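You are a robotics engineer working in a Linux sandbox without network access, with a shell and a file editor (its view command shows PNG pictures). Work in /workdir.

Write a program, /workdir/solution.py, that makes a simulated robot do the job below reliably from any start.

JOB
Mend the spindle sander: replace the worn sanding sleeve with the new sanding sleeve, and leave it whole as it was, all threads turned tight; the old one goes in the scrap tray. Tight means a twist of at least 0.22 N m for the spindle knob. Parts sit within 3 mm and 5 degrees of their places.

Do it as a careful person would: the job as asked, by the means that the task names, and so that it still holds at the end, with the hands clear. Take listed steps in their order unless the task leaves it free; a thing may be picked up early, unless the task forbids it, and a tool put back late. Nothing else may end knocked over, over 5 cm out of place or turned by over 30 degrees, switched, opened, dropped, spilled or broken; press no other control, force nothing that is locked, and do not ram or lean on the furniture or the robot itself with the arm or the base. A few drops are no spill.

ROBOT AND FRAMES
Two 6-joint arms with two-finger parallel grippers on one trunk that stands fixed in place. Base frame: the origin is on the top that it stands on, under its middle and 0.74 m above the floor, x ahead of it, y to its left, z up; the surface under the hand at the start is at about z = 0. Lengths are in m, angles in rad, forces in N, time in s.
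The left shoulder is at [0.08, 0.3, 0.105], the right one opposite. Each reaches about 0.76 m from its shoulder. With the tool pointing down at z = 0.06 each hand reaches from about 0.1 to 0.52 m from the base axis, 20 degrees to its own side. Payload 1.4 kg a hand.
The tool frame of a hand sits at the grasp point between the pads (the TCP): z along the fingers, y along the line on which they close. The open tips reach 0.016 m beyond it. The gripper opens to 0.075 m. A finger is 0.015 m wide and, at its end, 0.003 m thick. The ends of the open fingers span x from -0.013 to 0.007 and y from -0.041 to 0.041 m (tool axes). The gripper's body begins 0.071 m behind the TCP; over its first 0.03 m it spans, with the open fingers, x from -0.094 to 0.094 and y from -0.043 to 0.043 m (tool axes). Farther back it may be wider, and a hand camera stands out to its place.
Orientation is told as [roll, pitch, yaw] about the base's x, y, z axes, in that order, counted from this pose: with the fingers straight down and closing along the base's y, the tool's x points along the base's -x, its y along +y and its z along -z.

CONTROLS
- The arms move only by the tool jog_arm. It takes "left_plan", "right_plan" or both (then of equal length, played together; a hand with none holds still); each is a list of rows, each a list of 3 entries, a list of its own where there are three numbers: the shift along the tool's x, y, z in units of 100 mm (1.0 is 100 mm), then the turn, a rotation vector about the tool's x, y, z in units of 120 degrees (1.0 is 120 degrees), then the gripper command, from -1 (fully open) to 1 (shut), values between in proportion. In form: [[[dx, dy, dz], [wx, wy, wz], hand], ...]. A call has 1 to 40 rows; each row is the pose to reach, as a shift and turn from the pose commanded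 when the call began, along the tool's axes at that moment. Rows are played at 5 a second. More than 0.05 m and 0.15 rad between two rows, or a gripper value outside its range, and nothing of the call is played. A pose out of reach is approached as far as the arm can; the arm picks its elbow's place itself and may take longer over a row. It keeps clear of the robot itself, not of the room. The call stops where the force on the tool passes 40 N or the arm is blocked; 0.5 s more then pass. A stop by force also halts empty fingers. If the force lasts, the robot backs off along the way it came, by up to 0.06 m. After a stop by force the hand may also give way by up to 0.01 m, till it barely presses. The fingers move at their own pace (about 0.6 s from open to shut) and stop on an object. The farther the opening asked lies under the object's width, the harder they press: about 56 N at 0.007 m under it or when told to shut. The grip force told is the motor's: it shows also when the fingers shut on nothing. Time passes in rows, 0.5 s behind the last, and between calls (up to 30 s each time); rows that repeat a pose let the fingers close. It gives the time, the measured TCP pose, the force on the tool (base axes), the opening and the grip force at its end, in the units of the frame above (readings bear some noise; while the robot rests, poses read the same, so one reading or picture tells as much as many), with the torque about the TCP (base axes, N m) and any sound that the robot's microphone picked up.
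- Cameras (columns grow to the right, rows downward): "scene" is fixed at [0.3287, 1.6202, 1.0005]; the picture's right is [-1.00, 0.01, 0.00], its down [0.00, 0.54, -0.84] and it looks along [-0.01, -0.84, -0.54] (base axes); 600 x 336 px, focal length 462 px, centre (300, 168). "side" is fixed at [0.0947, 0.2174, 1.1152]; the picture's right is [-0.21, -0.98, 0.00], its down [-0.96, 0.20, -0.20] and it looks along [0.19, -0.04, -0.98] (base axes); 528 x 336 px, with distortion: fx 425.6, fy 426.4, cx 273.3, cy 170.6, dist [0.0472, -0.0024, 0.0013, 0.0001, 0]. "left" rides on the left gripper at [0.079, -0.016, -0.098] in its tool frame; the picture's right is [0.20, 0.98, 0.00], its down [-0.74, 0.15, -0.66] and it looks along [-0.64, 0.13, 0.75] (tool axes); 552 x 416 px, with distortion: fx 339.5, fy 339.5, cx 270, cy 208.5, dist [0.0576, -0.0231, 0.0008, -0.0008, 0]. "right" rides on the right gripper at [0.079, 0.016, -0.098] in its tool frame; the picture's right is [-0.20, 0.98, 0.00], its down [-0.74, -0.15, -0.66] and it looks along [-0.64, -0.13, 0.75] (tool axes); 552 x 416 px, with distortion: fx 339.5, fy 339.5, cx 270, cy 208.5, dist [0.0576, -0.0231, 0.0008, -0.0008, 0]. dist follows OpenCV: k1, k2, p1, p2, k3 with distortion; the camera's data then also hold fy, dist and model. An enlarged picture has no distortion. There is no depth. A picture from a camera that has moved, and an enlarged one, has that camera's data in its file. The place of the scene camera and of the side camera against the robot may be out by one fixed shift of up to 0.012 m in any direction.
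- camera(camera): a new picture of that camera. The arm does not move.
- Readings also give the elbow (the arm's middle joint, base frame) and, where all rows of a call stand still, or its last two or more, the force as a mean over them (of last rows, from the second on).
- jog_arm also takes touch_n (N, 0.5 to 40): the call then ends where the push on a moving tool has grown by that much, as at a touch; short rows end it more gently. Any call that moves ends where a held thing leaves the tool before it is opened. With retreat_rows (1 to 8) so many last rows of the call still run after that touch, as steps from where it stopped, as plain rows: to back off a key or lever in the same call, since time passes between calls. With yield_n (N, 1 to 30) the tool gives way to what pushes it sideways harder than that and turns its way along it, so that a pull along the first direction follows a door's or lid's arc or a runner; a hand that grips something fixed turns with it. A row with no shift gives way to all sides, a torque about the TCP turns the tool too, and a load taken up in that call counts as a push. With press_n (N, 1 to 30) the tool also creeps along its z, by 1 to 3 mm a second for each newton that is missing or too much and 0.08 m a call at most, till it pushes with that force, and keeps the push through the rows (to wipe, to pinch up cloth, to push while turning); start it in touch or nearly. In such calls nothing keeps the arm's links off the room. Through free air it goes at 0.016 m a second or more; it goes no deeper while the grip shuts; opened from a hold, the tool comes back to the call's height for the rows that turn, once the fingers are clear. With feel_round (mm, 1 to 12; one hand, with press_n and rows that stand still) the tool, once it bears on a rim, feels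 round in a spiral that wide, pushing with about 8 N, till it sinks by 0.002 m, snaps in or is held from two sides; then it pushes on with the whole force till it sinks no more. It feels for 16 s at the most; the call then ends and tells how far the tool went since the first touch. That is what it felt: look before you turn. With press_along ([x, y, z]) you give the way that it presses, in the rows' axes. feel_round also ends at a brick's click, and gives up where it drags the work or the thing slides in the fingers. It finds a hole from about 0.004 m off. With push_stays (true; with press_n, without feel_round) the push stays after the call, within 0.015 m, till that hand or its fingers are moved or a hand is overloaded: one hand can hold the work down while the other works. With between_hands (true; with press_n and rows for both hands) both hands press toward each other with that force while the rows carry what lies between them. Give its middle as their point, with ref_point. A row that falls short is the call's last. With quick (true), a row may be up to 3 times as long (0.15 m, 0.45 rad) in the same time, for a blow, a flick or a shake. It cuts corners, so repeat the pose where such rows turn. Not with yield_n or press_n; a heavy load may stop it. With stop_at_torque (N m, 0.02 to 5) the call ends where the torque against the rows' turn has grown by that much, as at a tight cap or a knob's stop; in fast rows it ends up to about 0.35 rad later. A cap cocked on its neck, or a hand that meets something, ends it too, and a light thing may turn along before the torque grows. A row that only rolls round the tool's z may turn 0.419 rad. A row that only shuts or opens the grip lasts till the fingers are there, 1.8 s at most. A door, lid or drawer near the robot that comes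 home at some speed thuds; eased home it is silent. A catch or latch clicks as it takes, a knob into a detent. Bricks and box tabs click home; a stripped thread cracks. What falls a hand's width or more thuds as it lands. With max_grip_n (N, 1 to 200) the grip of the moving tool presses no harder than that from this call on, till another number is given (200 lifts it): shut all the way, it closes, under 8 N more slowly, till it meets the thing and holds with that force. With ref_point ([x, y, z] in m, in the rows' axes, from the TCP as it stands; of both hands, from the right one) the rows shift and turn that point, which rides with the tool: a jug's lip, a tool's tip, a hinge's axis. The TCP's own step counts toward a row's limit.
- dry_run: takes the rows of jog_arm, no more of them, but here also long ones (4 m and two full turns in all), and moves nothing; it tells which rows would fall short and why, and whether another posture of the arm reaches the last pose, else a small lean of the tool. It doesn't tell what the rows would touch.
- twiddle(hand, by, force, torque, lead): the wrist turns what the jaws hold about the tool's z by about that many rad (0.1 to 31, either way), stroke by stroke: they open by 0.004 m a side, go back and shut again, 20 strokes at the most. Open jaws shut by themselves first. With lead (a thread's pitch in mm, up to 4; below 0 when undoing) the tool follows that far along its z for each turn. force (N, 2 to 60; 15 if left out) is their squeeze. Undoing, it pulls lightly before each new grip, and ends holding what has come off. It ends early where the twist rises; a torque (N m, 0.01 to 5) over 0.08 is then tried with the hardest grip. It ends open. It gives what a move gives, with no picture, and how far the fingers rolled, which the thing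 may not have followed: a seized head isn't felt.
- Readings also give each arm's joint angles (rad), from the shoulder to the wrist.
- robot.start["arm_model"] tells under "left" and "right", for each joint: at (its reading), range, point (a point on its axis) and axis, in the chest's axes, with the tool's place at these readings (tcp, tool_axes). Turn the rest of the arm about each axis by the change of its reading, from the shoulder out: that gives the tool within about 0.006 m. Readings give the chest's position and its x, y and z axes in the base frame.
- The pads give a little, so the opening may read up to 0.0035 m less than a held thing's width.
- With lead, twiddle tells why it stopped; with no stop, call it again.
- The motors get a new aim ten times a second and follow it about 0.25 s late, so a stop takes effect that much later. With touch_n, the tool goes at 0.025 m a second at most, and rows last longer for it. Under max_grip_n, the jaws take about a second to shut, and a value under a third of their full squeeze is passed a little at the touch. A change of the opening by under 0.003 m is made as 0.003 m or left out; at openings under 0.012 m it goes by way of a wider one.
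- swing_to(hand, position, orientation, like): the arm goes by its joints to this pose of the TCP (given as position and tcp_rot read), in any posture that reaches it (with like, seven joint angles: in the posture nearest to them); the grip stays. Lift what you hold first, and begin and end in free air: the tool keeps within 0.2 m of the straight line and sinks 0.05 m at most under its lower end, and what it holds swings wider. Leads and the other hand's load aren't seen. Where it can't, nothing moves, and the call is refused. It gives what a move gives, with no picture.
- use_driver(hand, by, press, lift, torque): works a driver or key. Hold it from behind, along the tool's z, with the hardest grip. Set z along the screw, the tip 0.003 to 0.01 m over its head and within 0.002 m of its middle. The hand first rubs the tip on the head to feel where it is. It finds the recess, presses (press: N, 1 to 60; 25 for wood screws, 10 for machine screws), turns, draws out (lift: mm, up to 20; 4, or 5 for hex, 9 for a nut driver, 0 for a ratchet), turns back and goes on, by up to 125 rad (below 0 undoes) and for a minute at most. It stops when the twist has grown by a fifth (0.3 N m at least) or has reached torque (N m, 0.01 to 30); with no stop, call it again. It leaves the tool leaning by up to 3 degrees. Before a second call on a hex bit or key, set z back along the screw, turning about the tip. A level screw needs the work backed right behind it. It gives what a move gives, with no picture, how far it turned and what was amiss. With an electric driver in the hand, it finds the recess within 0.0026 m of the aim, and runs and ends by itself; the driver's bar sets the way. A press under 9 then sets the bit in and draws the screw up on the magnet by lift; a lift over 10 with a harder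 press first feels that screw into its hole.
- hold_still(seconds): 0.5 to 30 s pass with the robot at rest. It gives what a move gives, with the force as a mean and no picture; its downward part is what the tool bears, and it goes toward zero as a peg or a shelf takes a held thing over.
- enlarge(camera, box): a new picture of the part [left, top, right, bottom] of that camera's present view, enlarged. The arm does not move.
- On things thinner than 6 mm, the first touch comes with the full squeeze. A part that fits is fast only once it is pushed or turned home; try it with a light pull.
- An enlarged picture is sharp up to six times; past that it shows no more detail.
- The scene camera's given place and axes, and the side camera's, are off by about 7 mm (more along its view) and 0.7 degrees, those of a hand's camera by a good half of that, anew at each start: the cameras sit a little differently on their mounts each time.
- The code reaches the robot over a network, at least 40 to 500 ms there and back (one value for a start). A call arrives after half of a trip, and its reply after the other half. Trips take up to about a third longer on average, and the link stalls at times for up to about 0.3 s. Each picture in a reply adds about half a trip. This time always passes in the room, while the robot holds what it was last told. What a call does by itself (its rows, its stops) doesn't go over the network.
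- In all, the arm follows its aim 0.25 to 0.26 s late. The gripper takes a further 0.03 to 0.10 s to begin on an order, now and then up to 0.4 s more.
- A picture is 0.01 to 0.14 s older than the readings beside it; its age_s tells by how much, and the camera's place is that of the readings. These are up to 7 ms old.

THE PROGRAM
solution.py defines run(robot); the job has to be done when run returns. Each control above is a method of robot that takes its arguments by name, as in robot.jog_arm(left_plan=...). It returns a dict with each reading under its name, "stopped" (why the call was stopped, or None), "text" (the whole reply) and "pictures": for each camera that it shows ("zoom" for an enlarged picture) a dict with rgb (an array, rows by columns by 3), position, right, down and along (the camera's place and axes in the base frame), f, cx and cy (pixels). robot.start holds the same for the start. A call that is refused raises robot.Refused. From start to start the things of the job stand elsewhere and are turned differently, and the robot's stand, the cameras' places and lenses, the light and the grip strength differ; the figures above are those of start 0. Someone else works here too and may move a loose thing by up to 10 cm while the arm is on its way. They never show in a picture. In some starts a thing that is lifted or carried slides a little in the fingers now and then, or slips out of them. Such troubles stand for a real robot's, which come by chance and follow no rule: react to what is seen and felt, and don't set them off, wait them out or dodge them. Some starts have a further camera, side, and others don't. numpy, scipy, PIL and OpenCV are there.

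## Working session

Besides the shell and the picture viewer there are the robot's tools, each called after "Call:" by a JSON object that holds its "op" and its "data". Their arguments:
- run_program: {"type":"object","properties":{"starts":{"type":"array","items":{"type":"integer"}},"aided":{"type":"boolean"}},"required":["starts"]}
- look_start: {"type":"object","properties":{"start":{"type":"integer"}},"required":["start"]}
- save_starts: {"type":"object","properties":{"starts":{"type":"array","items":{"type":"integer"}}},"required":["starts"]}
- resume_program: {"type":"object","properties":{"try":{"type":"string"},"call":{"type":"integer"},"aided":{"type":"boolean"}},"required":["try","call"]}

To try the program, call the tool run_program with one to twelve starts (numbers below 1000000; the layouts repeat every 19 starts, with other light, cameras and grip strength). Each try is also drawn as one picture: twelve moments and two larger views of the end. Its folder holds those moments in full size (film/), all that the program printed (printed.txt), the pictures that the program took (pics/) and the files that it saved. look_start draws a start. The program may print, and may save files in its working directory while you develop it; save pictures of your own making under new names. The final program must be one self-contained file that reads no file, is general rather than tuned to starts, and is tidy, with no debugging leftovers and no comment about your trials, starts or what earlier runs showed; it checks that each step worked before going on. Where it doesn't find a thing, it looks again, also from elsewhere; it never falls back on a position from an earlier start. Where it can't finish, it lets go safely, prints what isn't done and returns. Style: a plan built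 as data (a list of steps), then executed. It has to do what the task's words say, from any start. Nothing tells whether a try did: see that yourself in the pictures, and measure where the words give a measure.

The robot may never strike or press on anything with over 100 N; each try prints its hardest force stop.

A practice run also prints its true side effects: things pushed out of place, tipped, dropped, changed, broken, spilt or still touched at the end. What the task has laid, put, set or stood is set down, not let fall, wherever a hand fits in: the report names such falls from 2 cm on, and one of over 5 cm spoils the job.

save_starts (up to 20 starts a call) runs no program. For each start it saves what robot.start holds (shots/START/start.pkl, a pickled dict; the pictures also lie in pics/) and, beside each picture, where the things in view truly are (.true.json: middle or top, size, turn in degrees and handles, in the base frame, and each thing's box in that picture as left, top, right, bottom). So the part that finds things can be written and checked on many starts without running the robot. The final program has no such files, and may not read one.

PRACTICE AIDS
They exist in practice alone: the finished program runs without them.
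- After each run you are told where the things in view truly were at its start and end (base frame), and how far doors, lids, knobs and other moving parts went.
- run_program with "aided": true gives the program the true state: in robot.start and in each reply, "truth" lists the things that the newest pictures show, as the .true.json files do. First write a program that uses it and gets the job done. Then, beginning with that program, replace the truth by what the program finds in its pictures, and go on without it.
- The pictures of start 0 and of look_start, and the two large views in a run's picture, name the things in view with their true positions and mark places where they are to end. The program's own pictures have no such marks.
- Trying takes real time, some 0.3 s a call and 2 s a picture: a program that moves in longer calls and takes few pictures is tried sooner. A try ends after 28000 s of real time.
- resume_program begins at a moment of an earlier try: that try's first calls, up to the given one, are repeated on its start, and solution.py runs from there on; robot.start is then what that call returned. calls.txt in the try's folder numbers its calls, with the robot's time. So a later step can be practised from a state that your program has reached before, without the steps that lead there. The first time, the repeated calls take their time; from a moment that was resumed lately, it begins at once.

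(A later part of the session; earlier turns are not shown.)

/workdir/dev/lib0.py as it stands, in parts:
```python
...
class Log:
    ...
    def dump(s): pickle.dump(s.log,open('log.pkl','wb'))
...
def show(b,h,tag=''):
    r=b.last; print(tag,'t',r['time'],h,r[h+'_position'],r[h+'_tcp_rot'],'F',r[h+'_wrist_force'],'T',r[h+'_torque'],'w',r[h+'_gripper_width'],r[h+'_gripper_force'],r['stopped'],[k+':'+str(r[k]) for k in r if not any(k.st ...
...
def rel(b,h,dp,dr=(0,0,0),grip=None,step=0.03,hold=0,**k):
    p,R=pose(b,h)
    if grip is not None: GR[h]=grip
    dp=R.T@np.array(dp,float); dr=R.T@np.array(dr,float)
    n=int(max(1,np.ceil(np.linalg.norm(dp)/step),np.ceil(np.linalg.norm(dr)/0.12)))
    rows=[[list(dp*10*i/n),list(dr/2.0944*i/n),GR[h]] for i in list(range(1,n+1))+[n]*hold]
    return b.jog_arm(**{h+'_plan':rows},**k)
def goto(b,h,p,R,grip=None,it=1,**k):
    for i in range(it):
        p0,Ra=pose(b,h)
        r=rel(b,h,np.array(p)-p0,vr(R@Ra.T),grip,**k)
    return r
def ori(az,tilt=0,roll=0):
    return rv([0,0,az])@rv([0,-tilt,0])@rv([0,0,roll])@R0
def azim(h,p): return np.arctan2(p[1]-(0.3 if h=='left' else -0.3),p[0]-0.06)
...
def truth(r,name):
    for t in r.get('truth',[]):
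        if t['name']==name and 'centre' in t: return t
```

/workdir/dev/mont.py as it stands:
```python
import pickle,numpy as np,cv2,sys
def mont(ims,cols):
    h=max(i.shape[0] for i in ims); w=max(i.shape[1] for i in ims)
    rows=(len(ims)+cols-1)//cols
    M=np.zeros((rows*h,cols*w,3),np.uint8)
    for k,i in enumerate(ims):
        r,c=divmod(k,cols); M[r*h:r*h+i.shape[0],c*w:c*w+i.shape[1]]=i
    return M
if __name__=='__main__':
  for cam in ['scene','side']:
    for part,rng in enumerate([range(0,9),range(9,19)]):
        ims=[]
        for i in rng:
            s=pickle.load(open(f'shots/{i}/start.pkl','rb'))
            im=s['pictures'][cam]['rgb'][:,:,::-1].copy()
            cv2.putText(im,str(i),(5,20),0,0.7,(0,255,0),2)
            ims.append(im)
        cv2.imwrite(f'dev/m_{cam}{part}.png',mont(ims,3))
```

```bash
cd /workdir; cut -c1-260 runs/003_start8/printed.txt | head -75; cd runs/003_start8; python3 -c "
import cv2,sys
sys.path.insert(0,'/workdir/dev')
from mont import mont
cv2.imwrite('/workdir/dev/v.png',mont([cv2.imread(n+'.png') for n in ['a','b','bz','c','cz']],3))"
```

```text
[{'name': 'new sanding sleeve', 'centre': [0.231, -0.229, 0.025], 'size': [0.044, 0.044, 0.051], 'yaw': 23.0, 'tilt': 0, 'foot_top_z': [0.0, 0.051]}, {'name': 'spindle washer', 'centre': [0.27, -0.035, 0.061], 'size': [0.047, 0.047, 0.004], 'yaw': -90.0, 'tilt
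 t 2.8 right [0.2389, -0.0729, 0.1506] [0.002, -0.005, 0.902] F [2.1, 3.0, 1.2] T [-0.08, 0.02, -0.09] w 0.0749 0.0 None []
taken
 t 4.1 right [0.2684, -0.0362, 0.1355] [0.002, 0.0, 0.897] F [-2.1, -3.0, 0.0] T [0.02, 0.01, 0.02] w 0.0749 0.0 None []
 t 5.2 right [0.2715, -0.0357, 0.1343] [-0.004, 0.002, 0.899] F [-4.6, -5.2, -3.9] T [-0.02, -0.03, 0.06] w 0.0749 0.1 None []
 t 6.0 right [0.2708, -0.035, 0.1345] [-0.004, 0.0, 0.902] F [0.7, -0.4, -0.1] T [0.0, -0.01, 0.0] w 0.0749 0.0 None []
 t 6.9 right [0.2697, -0.0349, 0.1347] [0.007, 0.003, 0.901] F [-1.6, -1.5, -1.4] T [0.04, -0.03, -0.01] w 0.0749 0.1 None []
 t 7.7 right [0.27, -0.0348, 0.1348] [-0.004, 0.0, 0.901] F [1.7, 1.0, 1.4] T [0.01, -0.02, 0.02] w 0.0749 0.0 None []
[{'name': 'new sanding sleeve', 'centre': [0.231, -0.229, 0.025], 'size': [0.044, 0.044, 0.051], 'yaw': 23.0, 'tilt': 0, 'foot_top_z': [0.0, 0.051]}, {'name': 'spindle washer', 'centre': [0.27, -0.035, 0.061], 'size': [0.047, 0.047, 0.004], 'yaw': -90.0, 'tilt
[1 0 0] t 9.1 right [0.2708, -0.0349, 0.1349] [-0.004, 0.0, 0.901] F [-0.1, 0.1, 0.2] T [0.01, 0.03, -0.02] w 0.0749 0.0 None []
[1 0 0] t 10.0 right [0.2723, -0.0345, 0.1362] [-0.003, -0.005, 0.899] F [-0.7, -1.9, 0.5] T [0.01, 0.05, -0.07] w 0.0749 0.0 None []
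[1 0 0] t 10.8 right [0.2742, -0.0348, 0.1358] [-0.003, -0.003, 0.899] F [-4.4, -3.6, -3.2] T [0.04, -0.04, -0.05] w 0.0749 0.1 None []
[1 0 0] t 11.8 right [0.2763, -0.0339, 0.1367] [-0.004, -0.007, 0.901] F [2.1, 2.9, 1.2] T [-0.04, 0.01, -0.01] w 0.0749 0.0 None []
[-1  0  0] t 12.6 right [0.2751, -0.0341, 0.1357] [-0.004, -0.002, 0.902] F [2.3, 3.5, 1.2] T [-0.03, 0.01, -0.01] w 0.0749 0.1 None []
[-1  0  0] t 13.5 right [0.2736, -0.0352, 0.1342] [-0.002, 0.003, 0.902] F [2.3, 1.4, 0.8] T [0.0, 0.02, 0.01] w 0.0749 0.1 None []
[-1  0  0] t 14.3 right [0.2722, -0.0346, 0.1342] [-0.002, 0.003, 0.904] F [1.8, 1.1, 0.5] T [0.0, 0.03, 0.03] w 0.0749 0.2 None []
[-1  0  0] t 15.2 right [0.2706, -0.0353, 0.134] [-0.002, 0.003, 0.904] F [0.9, 1.2, 1.5] T [0.0, -0.01, -0.02] w 0.0749 0.1 None []
[-1  0  0] t 16.0 right [0.2684, -0.0355, 0.1337] [-0.002, 0.003, 0.904] F [2.2, 1.7, 1.6] T [-0.06, 0.01, 0.01] w 0.0749 0.1 None []
[-1  0  0] t 16.9 right [0.2662, -0.0343, 0.1336] [-0.002, 0.005, 0.902] F [1.8, 1.5, 0.7] T [-0.01, 0.0, 0.02] w 0.0749 0.0 None []
[-1  0  0] t 17.7 right [0.2645, -0.0347, 0.1343] [-0.002, 0.003, 0.904] F [2.5, 1.6, 0.4] T [-0.02, 0.0, 0.02] w 0.0749 0.0 None []
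[-1  0  0] t 18.6 right [0.262, -0.0349, 0.1344] [-0.002, 0.003, 0.904] F [1.3, 1.6, -1.1] T [0.0, 0.0, 0.02] w 0.0749 0.0 None []
[1 0 0] t 19.5 right [0.2632, -0.0345, 0.135] [-0.002, 0.0, 0.903] F [-0.4, -2.0, -0.8] T [-0.02, -0.02, -0.01] w 0.0749 0.2 None []
[1 0 0] t 20.3 right [0.2652, -0.0345, 0.1358] [-0.002, -0.003, 0.9] F [-3.7, -5.0, -3.0] T [0.06, -0.03, -0.08] w 0.0749 0.1 None []
[1 0 0] t 21.1 right [0.2671, -0.0344, 0.1366] [-0.002, -0.005, 0.9] F [-0.9, -1.1, -0.7] T [0.01, -0.06, 0.01] w 0.0749 0.0 None []
[1 0 0] t 22.0 right [0.269, -0.0343, 0.1361] [-0.002, -0.005, 0.9] F [-1.3, -0.7, 0.1] T [0.02, -0.03, -0.03] w 0.0749 0.1 None []
[0 1 0] t 22.9 right [0.2692, -0.033, 0.1363] [-0.002, -0.005, 0.902] F [-1.6, -2.2, 0.2] T [0.0, 0.0, -0.02] w 0.0749 0.0 None []
[0 1 0] t 23.7 right [0.2694, -0.031, 0.1363] [-0.002, -0.005, 0.902] F [-0.2, -1.8, -0.4] T [0.0, -0.01, 0.03] w 0.0749 0.0 None []
[0 1 0] t 24.5 right [0.2704, -0.0288, 0.1371] [-0.002, -0.005, 0.902] F [-1.0, -0.6, -0.9] T [-0.04, 0.01, 0.04] w 0.0749 0.1 None []
[0 1 0] t 25.4 right [0.2702, -0.027, 0.1368] [-0.002, -0.005, 0.902] F [-0.3, -1.5, -0.6] T [0.02, -0.02, 0.03] w 0.0749 0.1 None []
[ 0 -1  0] t 26.2 right [0.2697, -0.0288, 0.1338] [-0.002, 0.004, 0.903] F [0.5, 2.1, 2.3] T [-0.01, 0.01, 0.0] w 0.0749 0.1 None []
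[ 0 -1  0] t 27.1 right [0.2692, -0.0301, 0.1337] [-0.002, 0.004, 0.903] F [1.5, 2.1, 0.4] T [0.01, 0.01, -0.02] w 0.0749 0.1 None []
[ 0 -1  0] t 27.9 right [0.2686, -0.0318, 0.1335] [-0.002, 0.003, 0.901] F [2.6, 1.3, 0.3] T [-0.01, -0.01, 0.0] w 0.0749 0.2 None []
[ 0 -1  0] t 28.8 right [0.2698, -0.0334, 0.1335] [-0.002, 0.003, 0.901] F [1.9, 2.2, 1.5] T [-0.03, -0.01, -0.02] w 0.0749 0.1 None []
[ 0 -1  0] t 29.6 right [0.2696, -0.036, 0.1338] [-0.002, 0.003, 0.901] F [3.3, 4.6, 2.6] T [-0.03, 0.03, -0.03] w 0.0749 0.0 None []
[ 0 -1  0] t 30.5 right [0.2697, -0.0371, 0.1333] [-0.002, 0.003, 0.901] F [-0.1, 2.1, 1.5] T [-0.01, 0.01, -0.01] w 0.0749 0.1 None []
[ 0 -1  0] t 31.3 right [0.2694, -0.0393, 0.1344] [-0.002, 0.002, 0.901] F [4.3, 6.8, 2.8] T [-0.02, 0.03, -0.02] w 0.0749 0.1 None []
[ 0 -1  0] t 32.2 right [0.2689, -0.0413, 0.1342] [-0.004, 0.003, 0.901] F [1.1, 1.2, 0.9] T [-0.02, 0.01, -0.06] w 0.0749 0.1 None []
[0 1 0] t 33.1 right [0.2681, -0.0404, 0.1342] [-0.001, 0.003, 0.904] F [0.2, 0.2, 1.1] T [-0.06, 0.01, 0.04] w 0.0749 0.0 None []
[0 1 0] t 33.9 right [0.2688, -0.039, 0.1352] [-0.002, -0.002, 0.904] F [0.1, -1.9, -1.0] T [-0.01, 0.02, 0.06] w 0.0749 0.0 None []
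[0 1 0] t 34.8 right [0.2698, -0.0369, 0.1359] [-0.002, -0.005, 0.904] F [-1.6, -1.1, -0.7] T [0.03, 0.01, -0.02] w 0.0749 0.0 None []
[0 1 0] t 35.6 right [0.2697, -0.0349, 0.1355] [-0.002, -0.005, 0.904] F [-3.7, -5.7, -4.0] T [0.06, -0.03, 0.07] w 0.0749 0.0 None []
[0 0 1] t 36.5 right [0.2699, -0.0347, 0.1382] [-0.002, -0.007, 0.904] F [-1.5, -3.0, -1.2] T [0.0, 0.0, 0.03] w 0.0749 0.0 None []
[0 0 1] t 37.3 right [0.2699, -0.0356, 0.1403] [-0.002, -0.005, 0.902] F [0.4, 1.3, -0.2] T [0.03, 0.01, 0.01] w 0.0749 0.1 None []
[0 0 1] t 38.2 right [0.2695, -0.0352, 0.1422] [-0.002, -0.005, 0.904] F [-2.7, -4.4, -2.2] T [0.08, 0.0, 0.02] w 0.0749 0.1 None []
[0 0 1] t 39.0 right [0.27, -0.035, 0.1439] [-0.002, -0.007, 0.904] F [-1.6, -1.0, -1.4] T [0.02, 0.01, 0.03] w 0.0749 0.1 None []
[ 0  0 -1] t 39.9 right [0.2698, -0.0352, 0.1417] [-0.002, -0.003, 0.904] F [0.7, 0.7, 1.1] T [-0.02, 0.04, 0.01] w 0.0749 0.2 None []
[ 0  0 -1] t 40.7 right [0.2697, -0.035, 0.1406] [-0.002, -0.003, 0.904] F [0.2, 0.6, 0.4] T [-0.01, 0.05, 0.04] w 0.0749 0.0 None []
[ 0  0 -1] t 41.6 right [0.2692, -0.0359, 0.1369] [-0.002, 0.003, 0.903] F [1.5, 1.0, 0.6] T [-0.02, 0.03, -0.02] w 0.0749 0.0 None []
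[ 0  0 -1] t 42.4 right [0.2695, -0.0357, 0.1353] [-0.002, 0.002, 0.903] F [-1.0, -0.7, -0.5] T [-0.02, 0.03, -0.02] w 0.0749 0.1 None []
[ 0  0 -1] t 43.3 right [0.2701, -0.0352, 0.1336] [-0.002, 0.0, 0.902] F [0.6, -0.1, 0.6] T [0.01, 0.03, -0.01] w 0.0749 0.1 None []
[ 0  0 -1] t 44.1 right [0.2699, -0.0348, 0.1319] [-0.002, 0.0, 0.902] F [1.2, 0.9, 1.0] T [0.02, 0.01, 0.03] w 0.0749 0.1 None []
[ 0  0 -1] t 45.0 right [0.2694, -0.0353, 0.1297] [-0.002, 0.002, 0.902] F [1.2, 1.3, 0.6] T [0.0, -0.01, -0.01] w 0.0749 0.1 None []
[ 0  0 -1] t 45.9 right [0.27, -0.0344, 0.1287] [-0.002, 0.0, 0.902] F [-0.2, -0.8, -1.0] T [0.0, 0.03, 0.05] w 0.0749 0.0 None []
[0 0 1] t 46.7 right [0.2699, -0.0349, 0.1289] [-0.002, 0.002, 0.902] F [-0.5, 0.1, -1.5] T [0.03, 0.0, -0.02] w 0.0749 0.0 None []
[0 0 1] t 47.5 right [0.2697, -0.0352, 0.1305] [-0.002, 0.002, 0.902] F [0.0, -1.4, -0.5] T [0.02, -0.05, 0.02] w 0.0749 0.1 None []
[0 0 1] t 48.4 right [0.27, -0.0347, 0.1332] [-0.002, -0.002, 0.902] F [0.3, 0.1, -0.5] T [0.04, -0.03, -0.01] w 0.0749 0.1 None []
[0 0 1] t 49.2 right [0.2702, -0.0348, 0.1357] [-0.002, -0.001, 0.901] F [-1.7, -1.8, -0.6] T [0.01, -0.03, 0.03] w 0.0749 0.1 None []
 t 52.7 left [0.1839, 0.0882, 0.1305] [-0.044, -0.455, -1.035] F [0.1, -1.4, 2.2] T [-0.01, -0.02, 0.08] w 0.0749 0.0 None []
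```

View /workdir/dev/v.png

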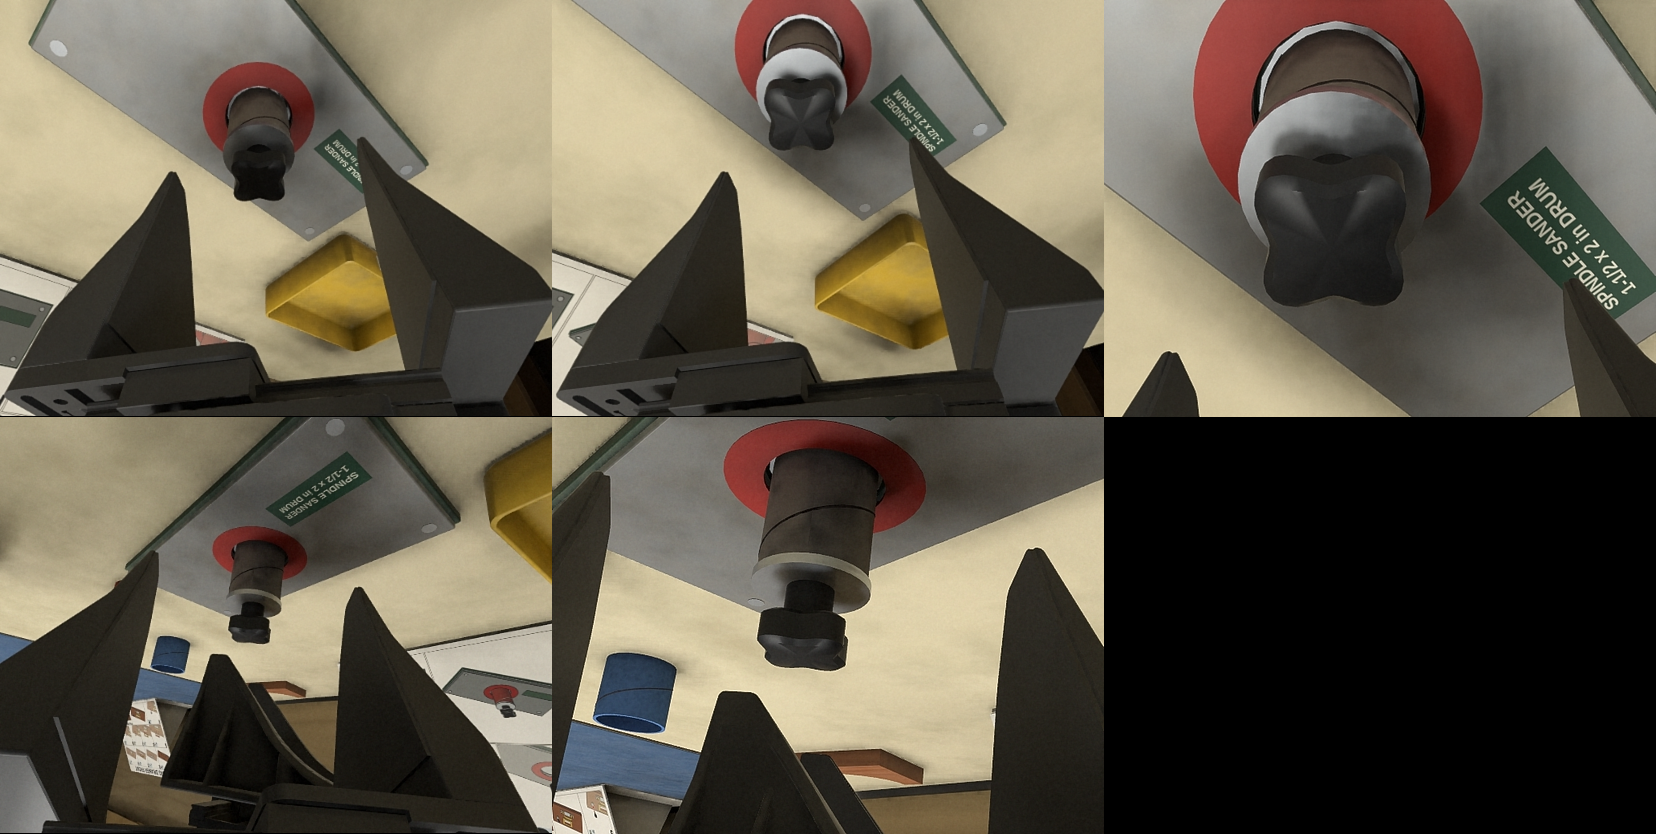

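View /workdir/runs/003_start8/film.png

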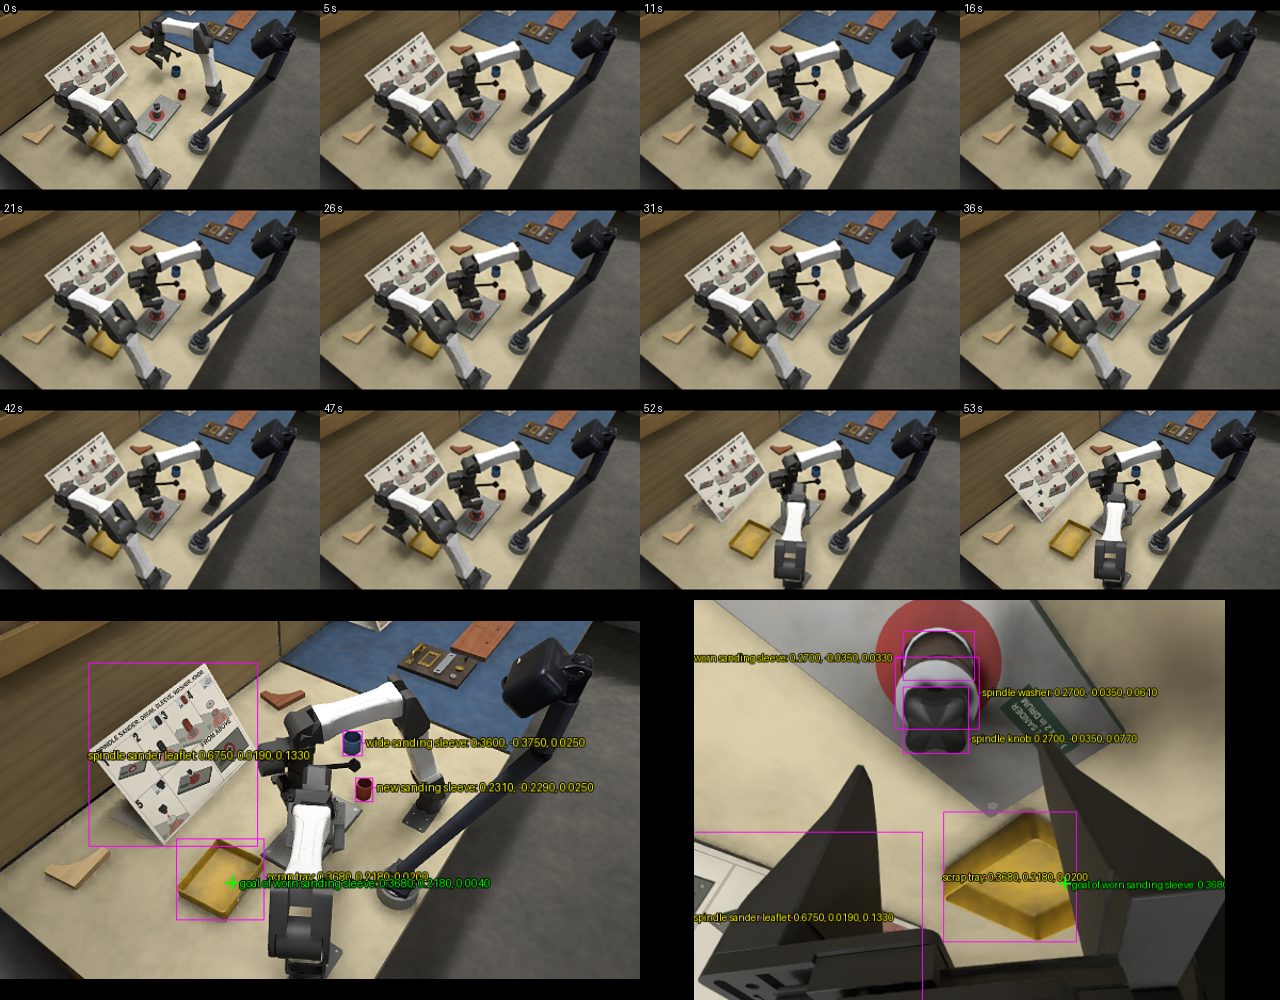

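```bash
cd /workdir; cat > dev/rect.py <<'E'
import pickle,numpy as np,cv2,json
from mont import mont
def proj(c,P):
    d=np.atleast_2d(P)-c['position']; z=d@c['along']; x=(d@c['right'])/z; y=(d@c['down'])/z
    if 'dist' in c:
        k1,k2,p1,p2,k3=c['dist']; r2=x*x+y*y; s=1+k1*r2+k2*r2**2+k3*r2**3
        x,y=x*s+2*p1*x*y+p2*(r2+2*x*x),y*s+p1*(r2+2*y*y)+2*p2*x*y
    return np.c_[c['cx']+c['f']*x,c['cy']+c.get('fy',c['f'])*y]
def rect(c,ctr,half,z,res):
    xs=np.arange(half[0],-half[0],-res)+ctr[0]; ys=np.arange(half[1],-half[1],-res)+ctr[1]
    X,Y=np.meshgrid(xs,ys,indexing='ij')
    uv=proj(c,np.c_[X.ravel(),Y.ravel(),np.full(X.size,z)]).reshape(*X.shape,2).astype(np.float32)-0.5
    return cv2.remap(c['rgb'],uv[...,0],uv[...,1],cv2.INTER_CUBIC)
if __name__=='__main__':
    ims=[]
    for i in [1,2,3,5,8,9,10,13,14]:
        s=pickle.load(open(f'shots/{i}/start.pkl','rb'))
        ims.append(rect(s['pictures']['side'],(0.27,-0.035),(0.1,0.15),0.012,0.0005)[:,:,::-1])
    L=pickle.load(open('runs/003_start8/log.pkl','rb'))
    for n,k,r in L:
        if n=='camera':
            ims.append(rect(r['pictures'][k['camera']],(0.27,-0.035),(0.1,0.15),0.012,0.0005)[:,:,::-1])
    ims=[i.copy() for i in ims]
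    for i in ims: cv2.drawMarker(i,(300,200),(0,255,0))
    cv2.imwrite('dev/v.png',mont(ims,3))
E
python3 dev/rect.py
```

```text
(no output)
```

View /workdir/dev/v.png

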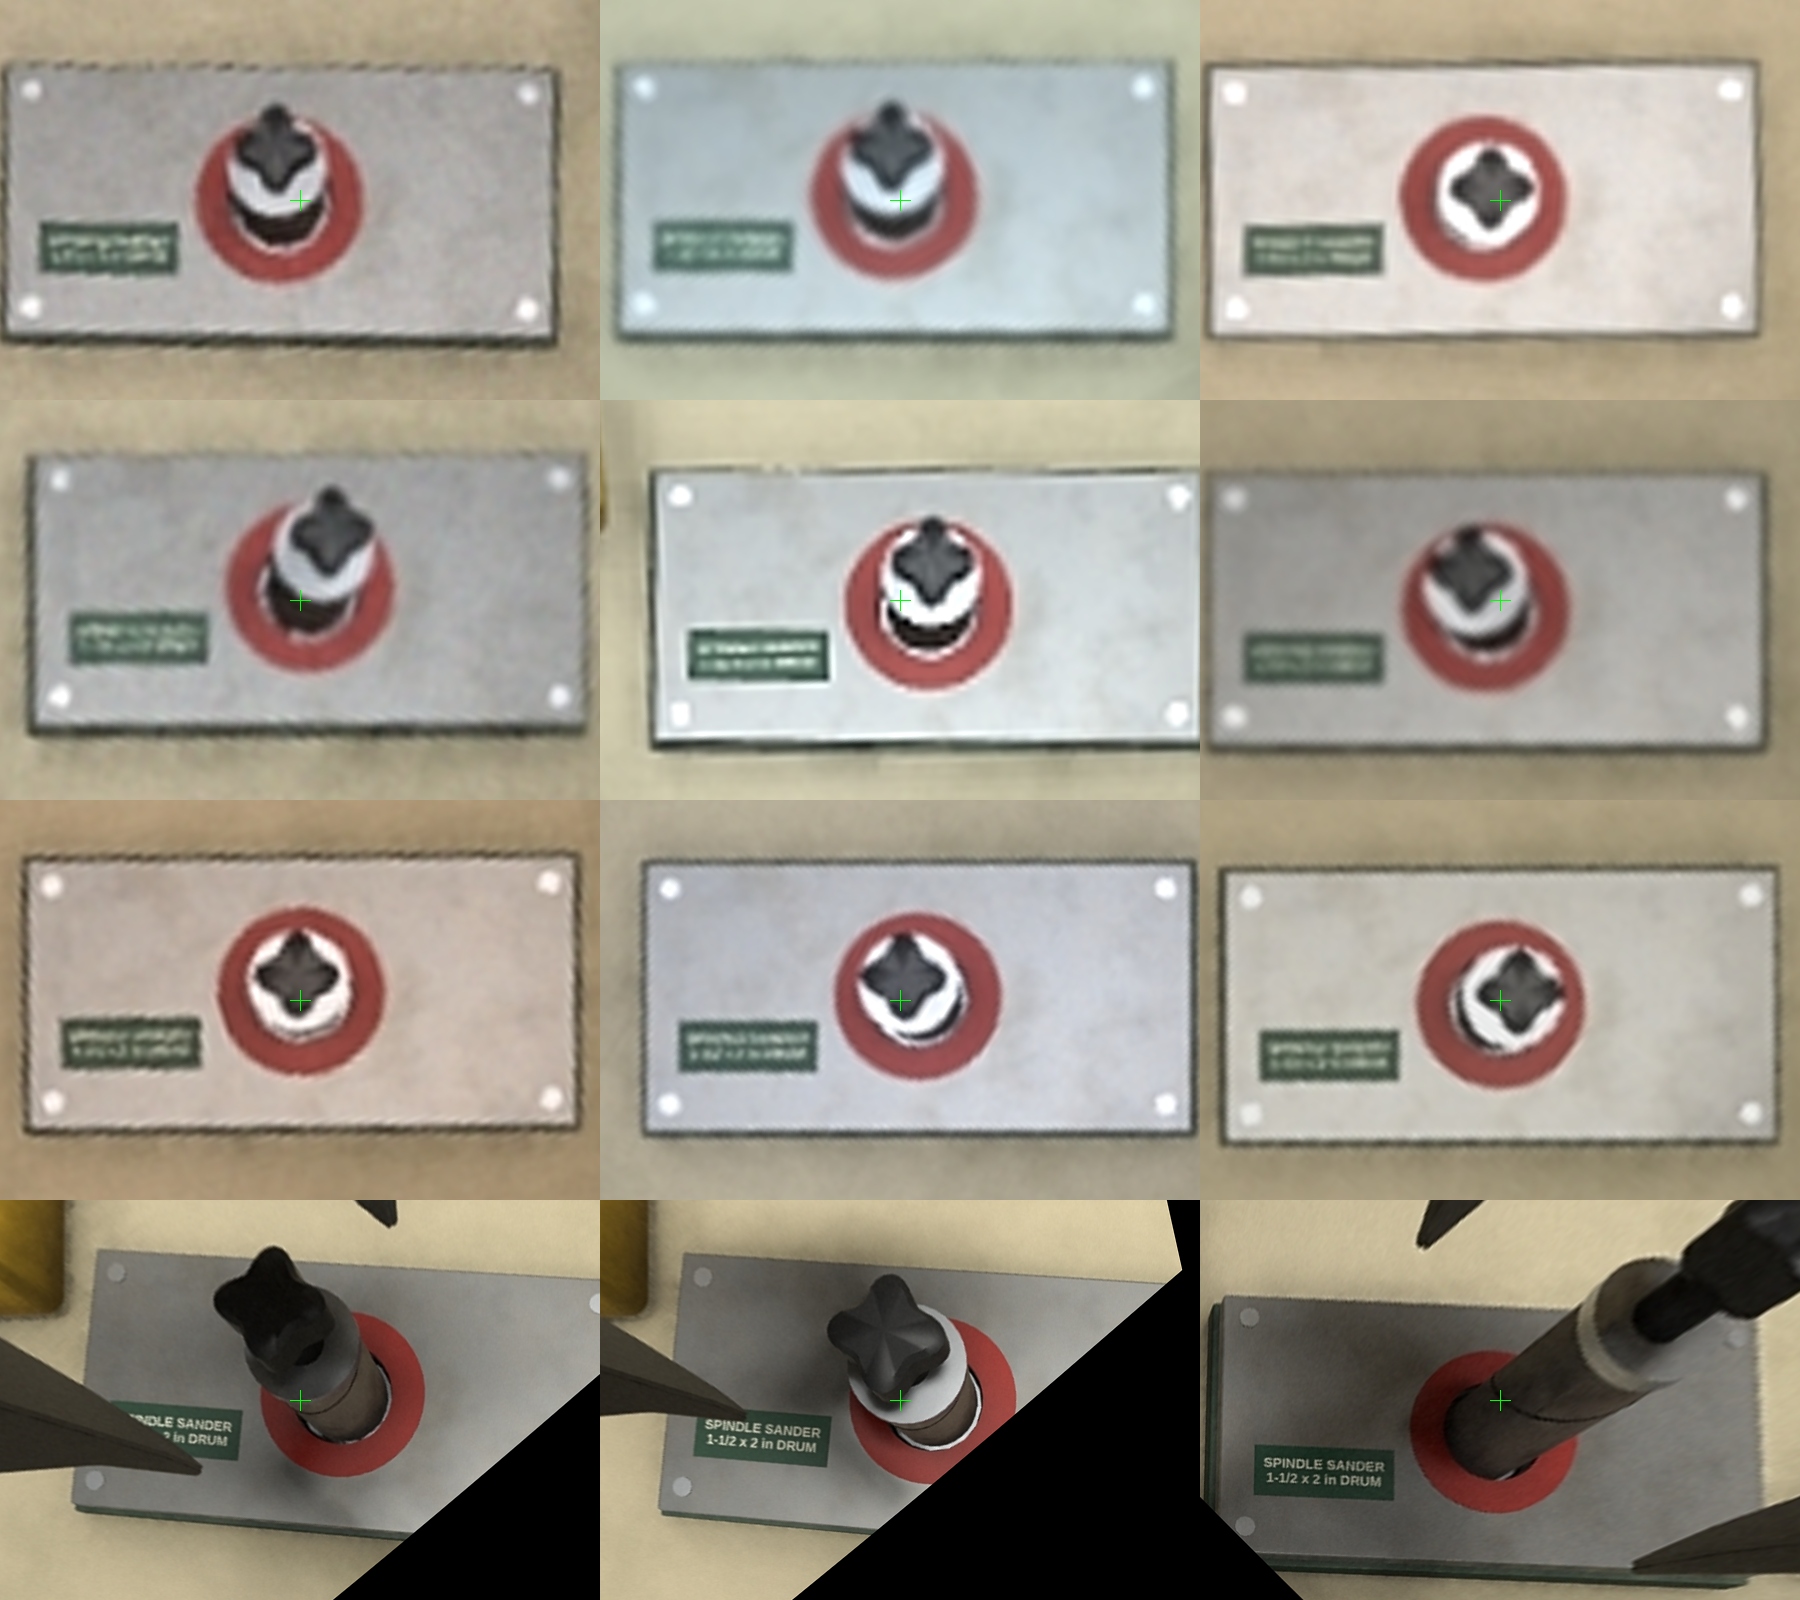

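```bash
cd /workdir; cat > dev/e2.py <<'E'
def run(robot):
    b=Log(robot)
    try:
        S=np.array(truth(b.start,'spindle knob')['centre'])*[1,1,0]
        h='right' if S[1]<0 else 'left'; az=azim(h,S); u=np.array([np.cos(az),np.sin(az),0]); v=np.array([-u[1],u[0],0])
        def look(p,R):
            goto(b,h,p,R); show(b,h); b.camera(camera=h)
        rel(b,h,[0,0,0.02])
        look(S-0.08*u+[0,0,0.15],ori(az))
        look(S-0.04*u+[0,0,0.15],ori(az))
        look(S+[0,0,0.135],ori(az))
        for d in (u,v,np.array([0,0,1])):
            for s in (0.005,0,-0.005,0):
                look(S+[0,0,0.135]+s*d,ori(az))
        for roll in (0.4,0.8,1.4,0.8,0,-0.4,-0.8,-1.4,-0.8,0):
            look(S+[0,0,0.135],ori(az,0,roll))
        for t,z,back in ((0.2,0.16,0.05),(0.4,0.2,0.1),(0.3,0.2,0.15),(0.2,0.16,0.15),(0,0.12,0.15),(0,0.08,0.12),(0,0.05,0.12),(-0.2,0.08,0.12),(0,0.12,0.12)):
            look(S-back*u+[0,0,z],ori(az,t))
        for sv in (0.06,0.12,0.06,-0.06,-0.12,-0.06):
            p=S-0.07*u+sv*v+[0,0,0.135]
            look(p,ori(azim(h,p)))
    finally: b.dump()
E
cat dev/lib0.py dev/e2.py > solution.py
```

```text
(no output)
```

Call:
{"op": "run_program", "data": {"starts": [8,7,6], "aided": true}}

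```text
start 8: the program ran to its end; ended at 59 s after 81 calls; force stops 0; side effects: none; picture: runs/004_start8/film.png
truly, at the start (base frame, m): new sanding sleeve middle [0.231, -0.229, 0.025], turned 23.0 degrees; spindle washer middle [0.27, -0.035, 0.061], turned -90.0 degrees; spindle knob middle [0.27, -0.035, 0.077], turned -90.0 degrees; worn sanding sleeve middle [0.27, -0.035, 0.033], turned -90.0 degrees; scrap tray top [0.368, 0.218, 0.004], turned -84.0 degrees; wide sanding sleeve middle [0.36, -0.375, 0.025], turned -90.0 degrees; scrap tray middle [0.368, 0.218, 0.02], turned -84.0 degrees; maple shelf bracket middle [0.698, 0.383, 0.01], turned -82.0 degrees; cherry shelf bracket middle [0.694, -0.465, 0.01], turned -104.0 degrees; spindle sander leaflet middle [0.675, 0.019, 0.133], turned -86.0 degrees
truly, at the end (base frame, m): new sanding sleeve middle [0.231, -0.229, 0.025], turned 23.0 degrees; spindle washer middle [0.27, -0.035, 0.061], turned -90.0 degrees; spindle knob middle [0.27, -0.035, 0.077], turned -90.0 degrees; worn sanding sleeve middle [0.27, -0.035, 0.033], turned -90.0 degrees; scrap tray top [0.368, 0.218, 0.004], turned -84.0 degrees; scrap tray middle [0.368, 0.218, 0.02], turned -84.0 degrees; wide sanding sleeve middle [0.36, -0.375, 0.025], turned -90.0 degrees; maple shelf bracket middle [0.698, 0.383, 0.01], turned -82.0 degrees; spindle sander leaflet middle [0.675, 0.019, 0.133], turned -86.0 degrees
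5] w 0.0749 0.0 None []
 t 29.9 right [0.2696, -0.0345, 0.1328] [-0.002, 0.002, 0.508] F [1.3, 2.5, 0.0] T [-0.02, 0.01, 0.08] w 0.0749 0.1 None []
 t 31.6 right [0.2707, -0.0344, 0.1363] [-0.002, 0.0, 0.098] F [1.0, 2.1, 0.1] T [0.02, -0.01, 0.04] w 0.0749 0.1 None []
 t 33.4 right [0.2687, -0.0358, 0.1346] [-0.002, 0.004, -0.504] F [-2.0, -2.0, -1.4] T [0.01, -0.07, 0.06] w 0.0749 0.0 None []
 t 35.5 right [0.2721, -0.0367, 0.1365] [0.009, -0.007, 0.091] F [2.5, 3.1, 1.2] T [0.02, 0.01, -0.06] w 0.0749 0.1 None []
 t 37.7 right [0.2688, -0.034, 0.1345] [-0.003, 0.005, 0.906] F [0.8, 0.3, 0.0] T [-0.03, 0.04, -0.01] w 0.0749 0.1 None []
 t 39.1 right [0.2402, -0.0731, 0.1586] [0.003, -0.201, 0.9] F [2.5, 2.6, 2.9] T [-0.04, 0.04, 0.08] w 0.0749 0.2 None []
 t 40.6 right [0.2085, -0.1146, 0.2007] [0.0, -0.401, 0.904] F [2.6, 3.1, 2.5] T [-0.08, 0.02, 0.05] w 0.0749 0.0 None []
 t 41.9 right [0.1775, -0.1514, 0.1999] [-0.005, -0.304, 0.909] F [1.2, 0.7, 0.6] T [0.02, -0.02, -0.01] w 0.0749 0.1 None []
 t 43.1 right [0.1755, -0.1539, 0.1614] [-0.004, -0.197, 0.897] F [0.9, 2.6, 2.9] T [-0.07, 0.02, -0.01] w 0.0749 0.0 None []
 t 44.4 right [0.1771, -0.1522, 0.121] [-0.001, -0.007, 0.892] F [-0.6, 1.2, 2.6] T [-0.06, 0.06, -0.03] w 0.0749 0.0 None []
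 t 45.6 right [0.1937, -0.1264, 0.0807] [0.005, 0.002, 0.908] F [-0.4, -1.3, 2.3] T [-0.03, 0.06, -0.02] w 0.0749 0.0 None []
 t 46.9 right [0.1944, -0.1299, 0.0495] [0.004, 0.0, 0.899] F [0.9, 2.5, 1.9] T [-0.05, 0.03, 0.0] w 0.0749 0.1 None []
 t 48.1 right [0.1956, -0.1309, 0.0771] [-0.007, 0.202, 0.899] F [-0.1, 0.3, 0.7] T [0.0, 0.0, -0.06] w 0.0749 0.0 None []
 t 49.4 right [0.197, -0.1282, 0.1185] [0.005, 0.009, 0.897] F [0.1, -0.9, -1.2] T [0.06, -0.01, 0.0] w 0.0749 0.1 None []
 t 50.8 right [0.178, -0.0561, 0.1368] [0.002, -0.004, 1.122] F [-1.4, -3.5, -3.5] T [0.05, 0.01, 0.01] w 0.0749 0.0 None []
 t 52.3 right [0.1321, -0.0142, 0.1363] [0.0, 0.0, 1.323] F [-1.7, -4.0, -1.2] T [0.03, 0.02, -0.02] w 0.0749 0.0 None []
 t 53.8 right [0.18, -0.0516, 0.1342] [-0.007, 0.002, 1.124] F [1.2, 2.9, 0.5] T [0.01, 0.02, -0.08] w 0.0749 0.1 None []
 t 55.7 right [0.2722, -0.1272, 0.1349] [0.0, 0.0, 0.677] F [-3.8, -1.9, -1.7] T [0.06, 0.01, 0.07] w 0.0749 0.1 None []
 t 57.1 right [0.3219, -0.1646, 0.1337] [0.002, 0.002, 0.478] F [-5.9, -1.5, -2.3] T [0.02, -0.02, 0.07] w 0.0749 0.0 None []
 t 58.6 right [0.2742, -0.1252, 0.1339] [0.007, 0.004, 0.688] F [-1.2, -0.1, -0.2] T [0.02, 0.0, 0.04] w 0.0749 0.1 None []

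start 7: the program ran to its end; ended at 54 s after 81 calls; force stops 0; side effects: none; picture: runs/004_start7/film.png
truly, at the start (base frame, m): new sanding sleeve middle [0.25, -0.136, 0.025], turned -152.0 degrees; spindle washer middle [0.27, 0.165, 0.061], turned -90.0 degrees; spindle knob middle [0.27, 0.165, 0.077], turned -90.0 degrees; worn sanding sleeve middle [0.27, 0.165, 0.033], turned -90.0 degrees; scrap tray top [0.39, 0.397, 0.004], turned -115.0 degrees; scrap tray middle [0.39, 0.397, 0.02], turned -115.0 degrees; wide sanding sleeve middle [0.36, -0.175, 0.025], turned -90.0 degrees; spindle sander leaflet middle [0.664, 0.174, 0.133], turned -97.0 degrees; cherry shelf bracket middle [0.694, -0.265, 0.01], turned -104.0 degrees; maple shelf bracket middle [0.698, 0.583, 0.01], turned -82.0 degrees
truly, at the end (base frame, m): new sanding sleeve middle [0.25, -0.136, 0.025], turned -152.0 degrees; spindle washer middle [0.27, 0.165, 0.061], turned -90.0 degrees; spindle knob middle [0.27, 0.165, 0.077], turned -90.0 degrees; worn sanding sleeve middle [0.27, 0.165, 0.033], turned -90.0 degrees; wide sanding sleeve middle [0.36, -0.175, 0.025], turned -90.0 degrees; cherry shelf bracket middle [0.694, -0.265, 0.01], turned -104.0 degrees; scrap tray middle [0.39, 0.397, 0.02], turned -115.0 degrees
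[]
 t 30.6 left [0.2699, 0.1648, 0.1353] [0.002, 0.002, -1.974] F [0.9, -0.7, -2.1] T [-0.07, -0.06, 0.07] w 0.075 0.1 None []
 t 32.5 left [0.2682, 0.1656, 0.1354] [0.002, 0.002, -1.379] F [-1.4, 1.5, -0.9] T [0.0, 0.01, -0.05] w 0.075 0.1 None []
 t 34.6 left [0.2692, 0.1646, 0.1351] [-0.004, 0.002, -0.571] F [-0.9, 0.6, -0.7] T [-0.03, -0.01, -0.03] w 0.075 0.0 None []
 t 35.7 left [0.2305, 0.1911, 0.1597] [0.0, -0.204, -0.57] F [3.2, -0.9, 2.2] T [0.0, 0.09, -0.07] w 0.075 0.1 None []
 t 37.0 left [0.1858, 0.2187, 0.199] [0.002, -0.4, -0.576] F [1.4, -0.8, 1.3] T [0.01, -0.01, -0.08] w 0.075 0.1 None []
 t 38.1 left [0.1565, 0.2379, 0.2] [0.0, -0.332, -0.571] F [1.5, 0.8, 0.5] T [0.01, -0.02, -0.03] w 0.075 0.1 None ['left hand out of reach, approached as far as the arm can:row 2 (row 2: joint 4 at its end (1 is at the shoulder); short by 0.015 m and 0.035 rad)']
 t 39.4 left [0.1436, 0.2464, 0.161] [0.0, -0.194, -0.567] F [1.6, 1.0, 1.7] T [0.02, 0.02, -0.09] w 0.075 0.0 None []
 t 40.5 left [0.1435, 0.2457, 0.1206] [0.002, -0.004, -0.571] F [2.7, -0.7, 1.7] T [0.06, 0.06, -0.06] w 0.075 0.1 None []
 t 41.6 left [0.1688, 0.231, 0.0797] [0.002, -0.005, -0.565] F [-0.4, -1.3, 2.0] T [0.06, 0.06, 0.08] w 0.075 0.1 None []
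 t 42.9 left [0.1687, 0.2309, 0.0797] [0.002, -0.005, -0.565] F [-0.7, -1.0, 0.2] T [0.02, -0.01, 0.02] w 0.075 0.0 None ["left hand out of reach, approached as far as the arm can:row 1 (row 1: the arm would meet the robot's body; short by 0.03 m and 0.0 rad)"]
 t 44.2 left [0.1683, 0.2303, 0.0787] [-0.007, 0.204, -0.579] F [-4.0, 0.6, -2.8] T [0.03, -0.07, 0.04] w 0.075 0.0 None []
 t 45.3 left [0.1696, 0.2291, 0.1202] [-0.002, 0.007, -0.571] F [-0.7, 1.0, -3.1] T [-0.06, -0.04, 0.0] w 0.075 0.0 None []
 t 46.6 left [0.2416, 0.254, 0.1361] [0.004, 0.002, -0.251] F [-3.4, -0.3, -2.9] T [0.04, -0.08, 0.07] w 0.075 0.1 None []
 t 47.9 left [0.2755, 0.3036, 0.1346] [0.002, -0.002, 0.019] F [-3.9, -0.4, -2.3] T [-0.01, -0.05, -0.03] w 0.075 0.0 None []
 t 49.2 left [0.2477, 0.253, 0.1348] [-0.003, -0.01, -0.251] F [0.8, -0.4, 0.0] T [-0.03, -0.04, 0.01] w 0.075 0.1 None []
 t 51.2 left [0.1765, 0.1533, 0.1353] [-0.002, 0.002, -0.897] F [-2.8, 3.1, -3.2] T [-0.04, -0.03, -0.05] w 0.075 0.0 None []
 t 52.5 left [0.1463, 0.1028, 0.1356] [-0.003, 0.009, -1.15] F [-0.3, 1.9, -1.4] T [0.0, 0.02, -0.01] w 0.075 0.1 None []
 t 53.8 left [0.1794, 0.1485, 0.1345] [-0.002, -0.009, -0.894] F [-1.5, 1.1, -0.6] T [-0.02, -0.05, 0.04] w 0.075 0.1 None []

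start 6: the program ran to its end; ended at 64 s after 81 calls; force stops 0; side effects: none; picture: runs/004_start6/film.png
truly, at the start (base frame, m): new sanding sleeve middle [0.283, -0.355, 0.025], turned -75.0 degrees; spindle washer middle [0.27, -0.135, 0.061], turned -90.0 degrees; spindle knob middle [0.27, -0.135, 0.077], turned -90.0 degrees; worn sanding sleeve middle [0.27, -0.135, 0.033], turned -90.0 degrees; scrap tray top [0.214, 0.207, 0.004], turned -77.0 degrees; wide sanding sleeve middle [0.36, -0.475, 0.025], turned -90.0 degrees; scrap tray middle [0.214, 0.207, 0.02], turned -77.0 degrees; spindle sander leaflet middle [0.687, -0.256, 0.133], turned -89.0 degrees; maple shelf bracket middle [0.698, 0.283, 0.01], turned -82.0 degrees; cherry shelf bracket middle [0.694, -0.565, 0.01], turned -104.0 degrees
truly, at the end (base frame, m): new sanding sleeve middle [0.283, -0.355, 0.025], turned -75.0 degrees; spindle washer middle [0.27, -0.135, 0.061], turned -90.0 degrees; spindle knob middle [0.27, -0.135, 0.077], turned -90.0 degrees; worn sanding sleeve middle [0.27, -0.135, 0.033], turned -90.0 degrees; scrap tray top [0.214, 0.207, 0.004], turned -77.0 degrees; scrap tray middle [0.214, 0.207, 0.02], turned -77.0 degrees; wide sanding sleeve middle [0.36, -0.475, 0.025], turned -90.0 degrees; maple shelf bracket middle [0.698, 0.283, 0.01], turned -82.0 degrees; spindle sander leaflet middle [0.687, -0.256, 0.133], turned -89.0 degrees
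None []
 t 34.0 right [0.2702, -0.1354, 0.1349] [0.004, 0.002, -0.131] F [1.5, 1.0, -0.1] T [0.03, -0.02, 0.06] w 0.0749 0.0 None []
 t 36.2 right [0.27, -0.1349, 0.1354] [-0.002, -0.002, -0.738] F [3.1, 3.5, 1.5] T [-0.01, 0.0, 0.01] w 0.0749 0.1 None []
 t 38.4 right [0.2706, -0.1367, 0.1359] [0.001, -0.005, -0.143] F [-2.9, -2.3, -2.1] T [-0.03, 0.01, -0.03] w 0.0749 0.1 None []
 t 40.8 right [0.2696, -0.1355, 0.1352] [0.0, -0.002, 0.667] F [-1.1, -0.6, -1.1] T [0.01, -0.01, -0.03] w 0.0749 0.2 None []
 t 42.1 right [0.2317, -0.1644, 0.1604] [0.002, -0.199, 0.665] F [2.2, 1.4, 2.7] T [-0.02, 0.05, 0.03] w 0.0749 0.0 None []
 t 43.7 right [0.191, -0.1975, 0.202] [-0.002, -0.405, 0.668] F [0.2, 0.4, 1.4] T [0.01, -0.01, 0.01] w 0.0749 0.0 None []
 t 45.0 right [0.1528, -0.2263, 0.1984] [0.0, -0.295, 0.67] F [1.3, 0.0, -0.3] T [0.0, -0.05, 0.03] w 0.0749 0.1 None []
 t 46.4 right [0.1497, -0.228, 0.1615] [0.002, -0.199, 0.669] F [-0.5, 1.2, 1.4] T [0.0, 0.04, -0.06] w 0.0749 0.0 None []
 t 47.9 right [0.1532, -0.2278, 0.1189] [-0.002, -0.002, 0.665] F [-1.0, -1.9, -3.3] T [0.02, 0.03, 0.05] w 0.0749 0.0 None []
 t 49.2 right [0.1756, -0.2097, 0.0804] [0.0, -0.004, 0.661] F [0.7, -0.8, 1.3] T [0.0, 0.04, 0.02] w 0.0749 0.1 None []
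 t 50.6 right [0.1754, -0.2094, 0.0608] [0.002, 0.0, 0.661] F [0.0, -0.4, 0.9] T [-0.04, 0.02, 0.01] w 0.0749 0.0 None ["right hand out of reach, approached as far as the arm can:row 2 (row 2: the arm would meet the robot's body; short by 0.01 m and 0.0 rad)"]
 t 52.0 right [0.1755, -0.2103, 0.0775] [0.004, 0.205, 0.667] F [-2.0, -0.5, -1.2] T [0.07, -0.05, -0.03] w 0.0749 0.1 None []
 t 53.5 right [0.1745, -0.2091, 0.119] [-0.003, 0.007, 0.669] F [2.0, 1.1, 1.2] T [-0.01, 0.03, -0.04] w 0.0749 0.1 None []
 t 55.0 right [0.1785, -0.1305, 0.1353] [0.002, -0.009, 0.956] F [-0.9, -1.1, 0.8] T [-0.02, 0.0, -0.07] w 0.0749 0.2 None []
 t 56.6 right [0.1407, -0.0858, 0.136] [-0.003, 0.004, 1.215] F [0.0, -1.1, -0.9] T [0.0, 0.01, -0.03] w 0.0749 0.0 None []
 t 58.2 right [0.178, -0.1287, 0.1356] [-0.002, 0.002, 0.967] F [1.7, 2.0, 1.3] T [0.04, -0.01, 0.06] w 0.0749 0.1 None []
 t 60.2 right [0.2511, -0.2286, 0.132] [0.0, 0.004, 0.372] F [0.6, 0.3, 0.1] T [0.01, 0.01, 0.06] w 0.0749 0.0 None []
 t 61.8 right [0.2898, -0.2714, 0.1368] [0.0, -0.005, 0.12] F [-0.8, 0.1, -1.1] T [0.02, -0.02, -0.01] w 0.0749 0.0 None []
 t 63.3 right [0.2538, -0.2243, 0.1351] [0.005, 0.0, 0.366] F [3.8, 1.2, 1.7] T [-0.03, 0.02, -0.01] w 0.0749 0.3 None []
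```

```bash
cd /workdir; cat > dev/lm.py <<'E'
import pickle,sys,cv2,numpy as np
from mont import mont
def pics(run):
    L=pickle.load(open(f'/workdir/runs/{run}/log.pkl','rb'))
    out=[];last=L[0][2]
    for j,(n,k,r) in enumerate(L):
        if 'left_position' in r: last=r
        if n in('camera','enlarge'):
            p=list(r['pictures'].values())[0]
            out.append((j,k['camera'],p,last,r))
    return out
if __name__=='__main__':
    P=pics(sys.argv[1]); sc=float(sys.argv[2]); cols=int(sys.argv[3])
    if len(sys.argv)>4: P=eval('P[%s]'%sys.argv[4])
    ims=[]
    for j,c,p,l,r in P:
        im=cv2.resize(p['rgb'][:,:,::-1],None,fx=sc,fy=sc,interpolation=cv2.INTER_AREA if sc<1 else cv2.INTER_CUBIC)
        cv2.putText(im,f'{j} {c}',(3,14),0,0.5,(0,255,0),1); ims.append(im)
    cv2.imwrite('/workdir/dev/v.png',mont(ims,cols))
E
python3 dev/lm.py 004_start7 0.5 7
```

```text
(no output)
```

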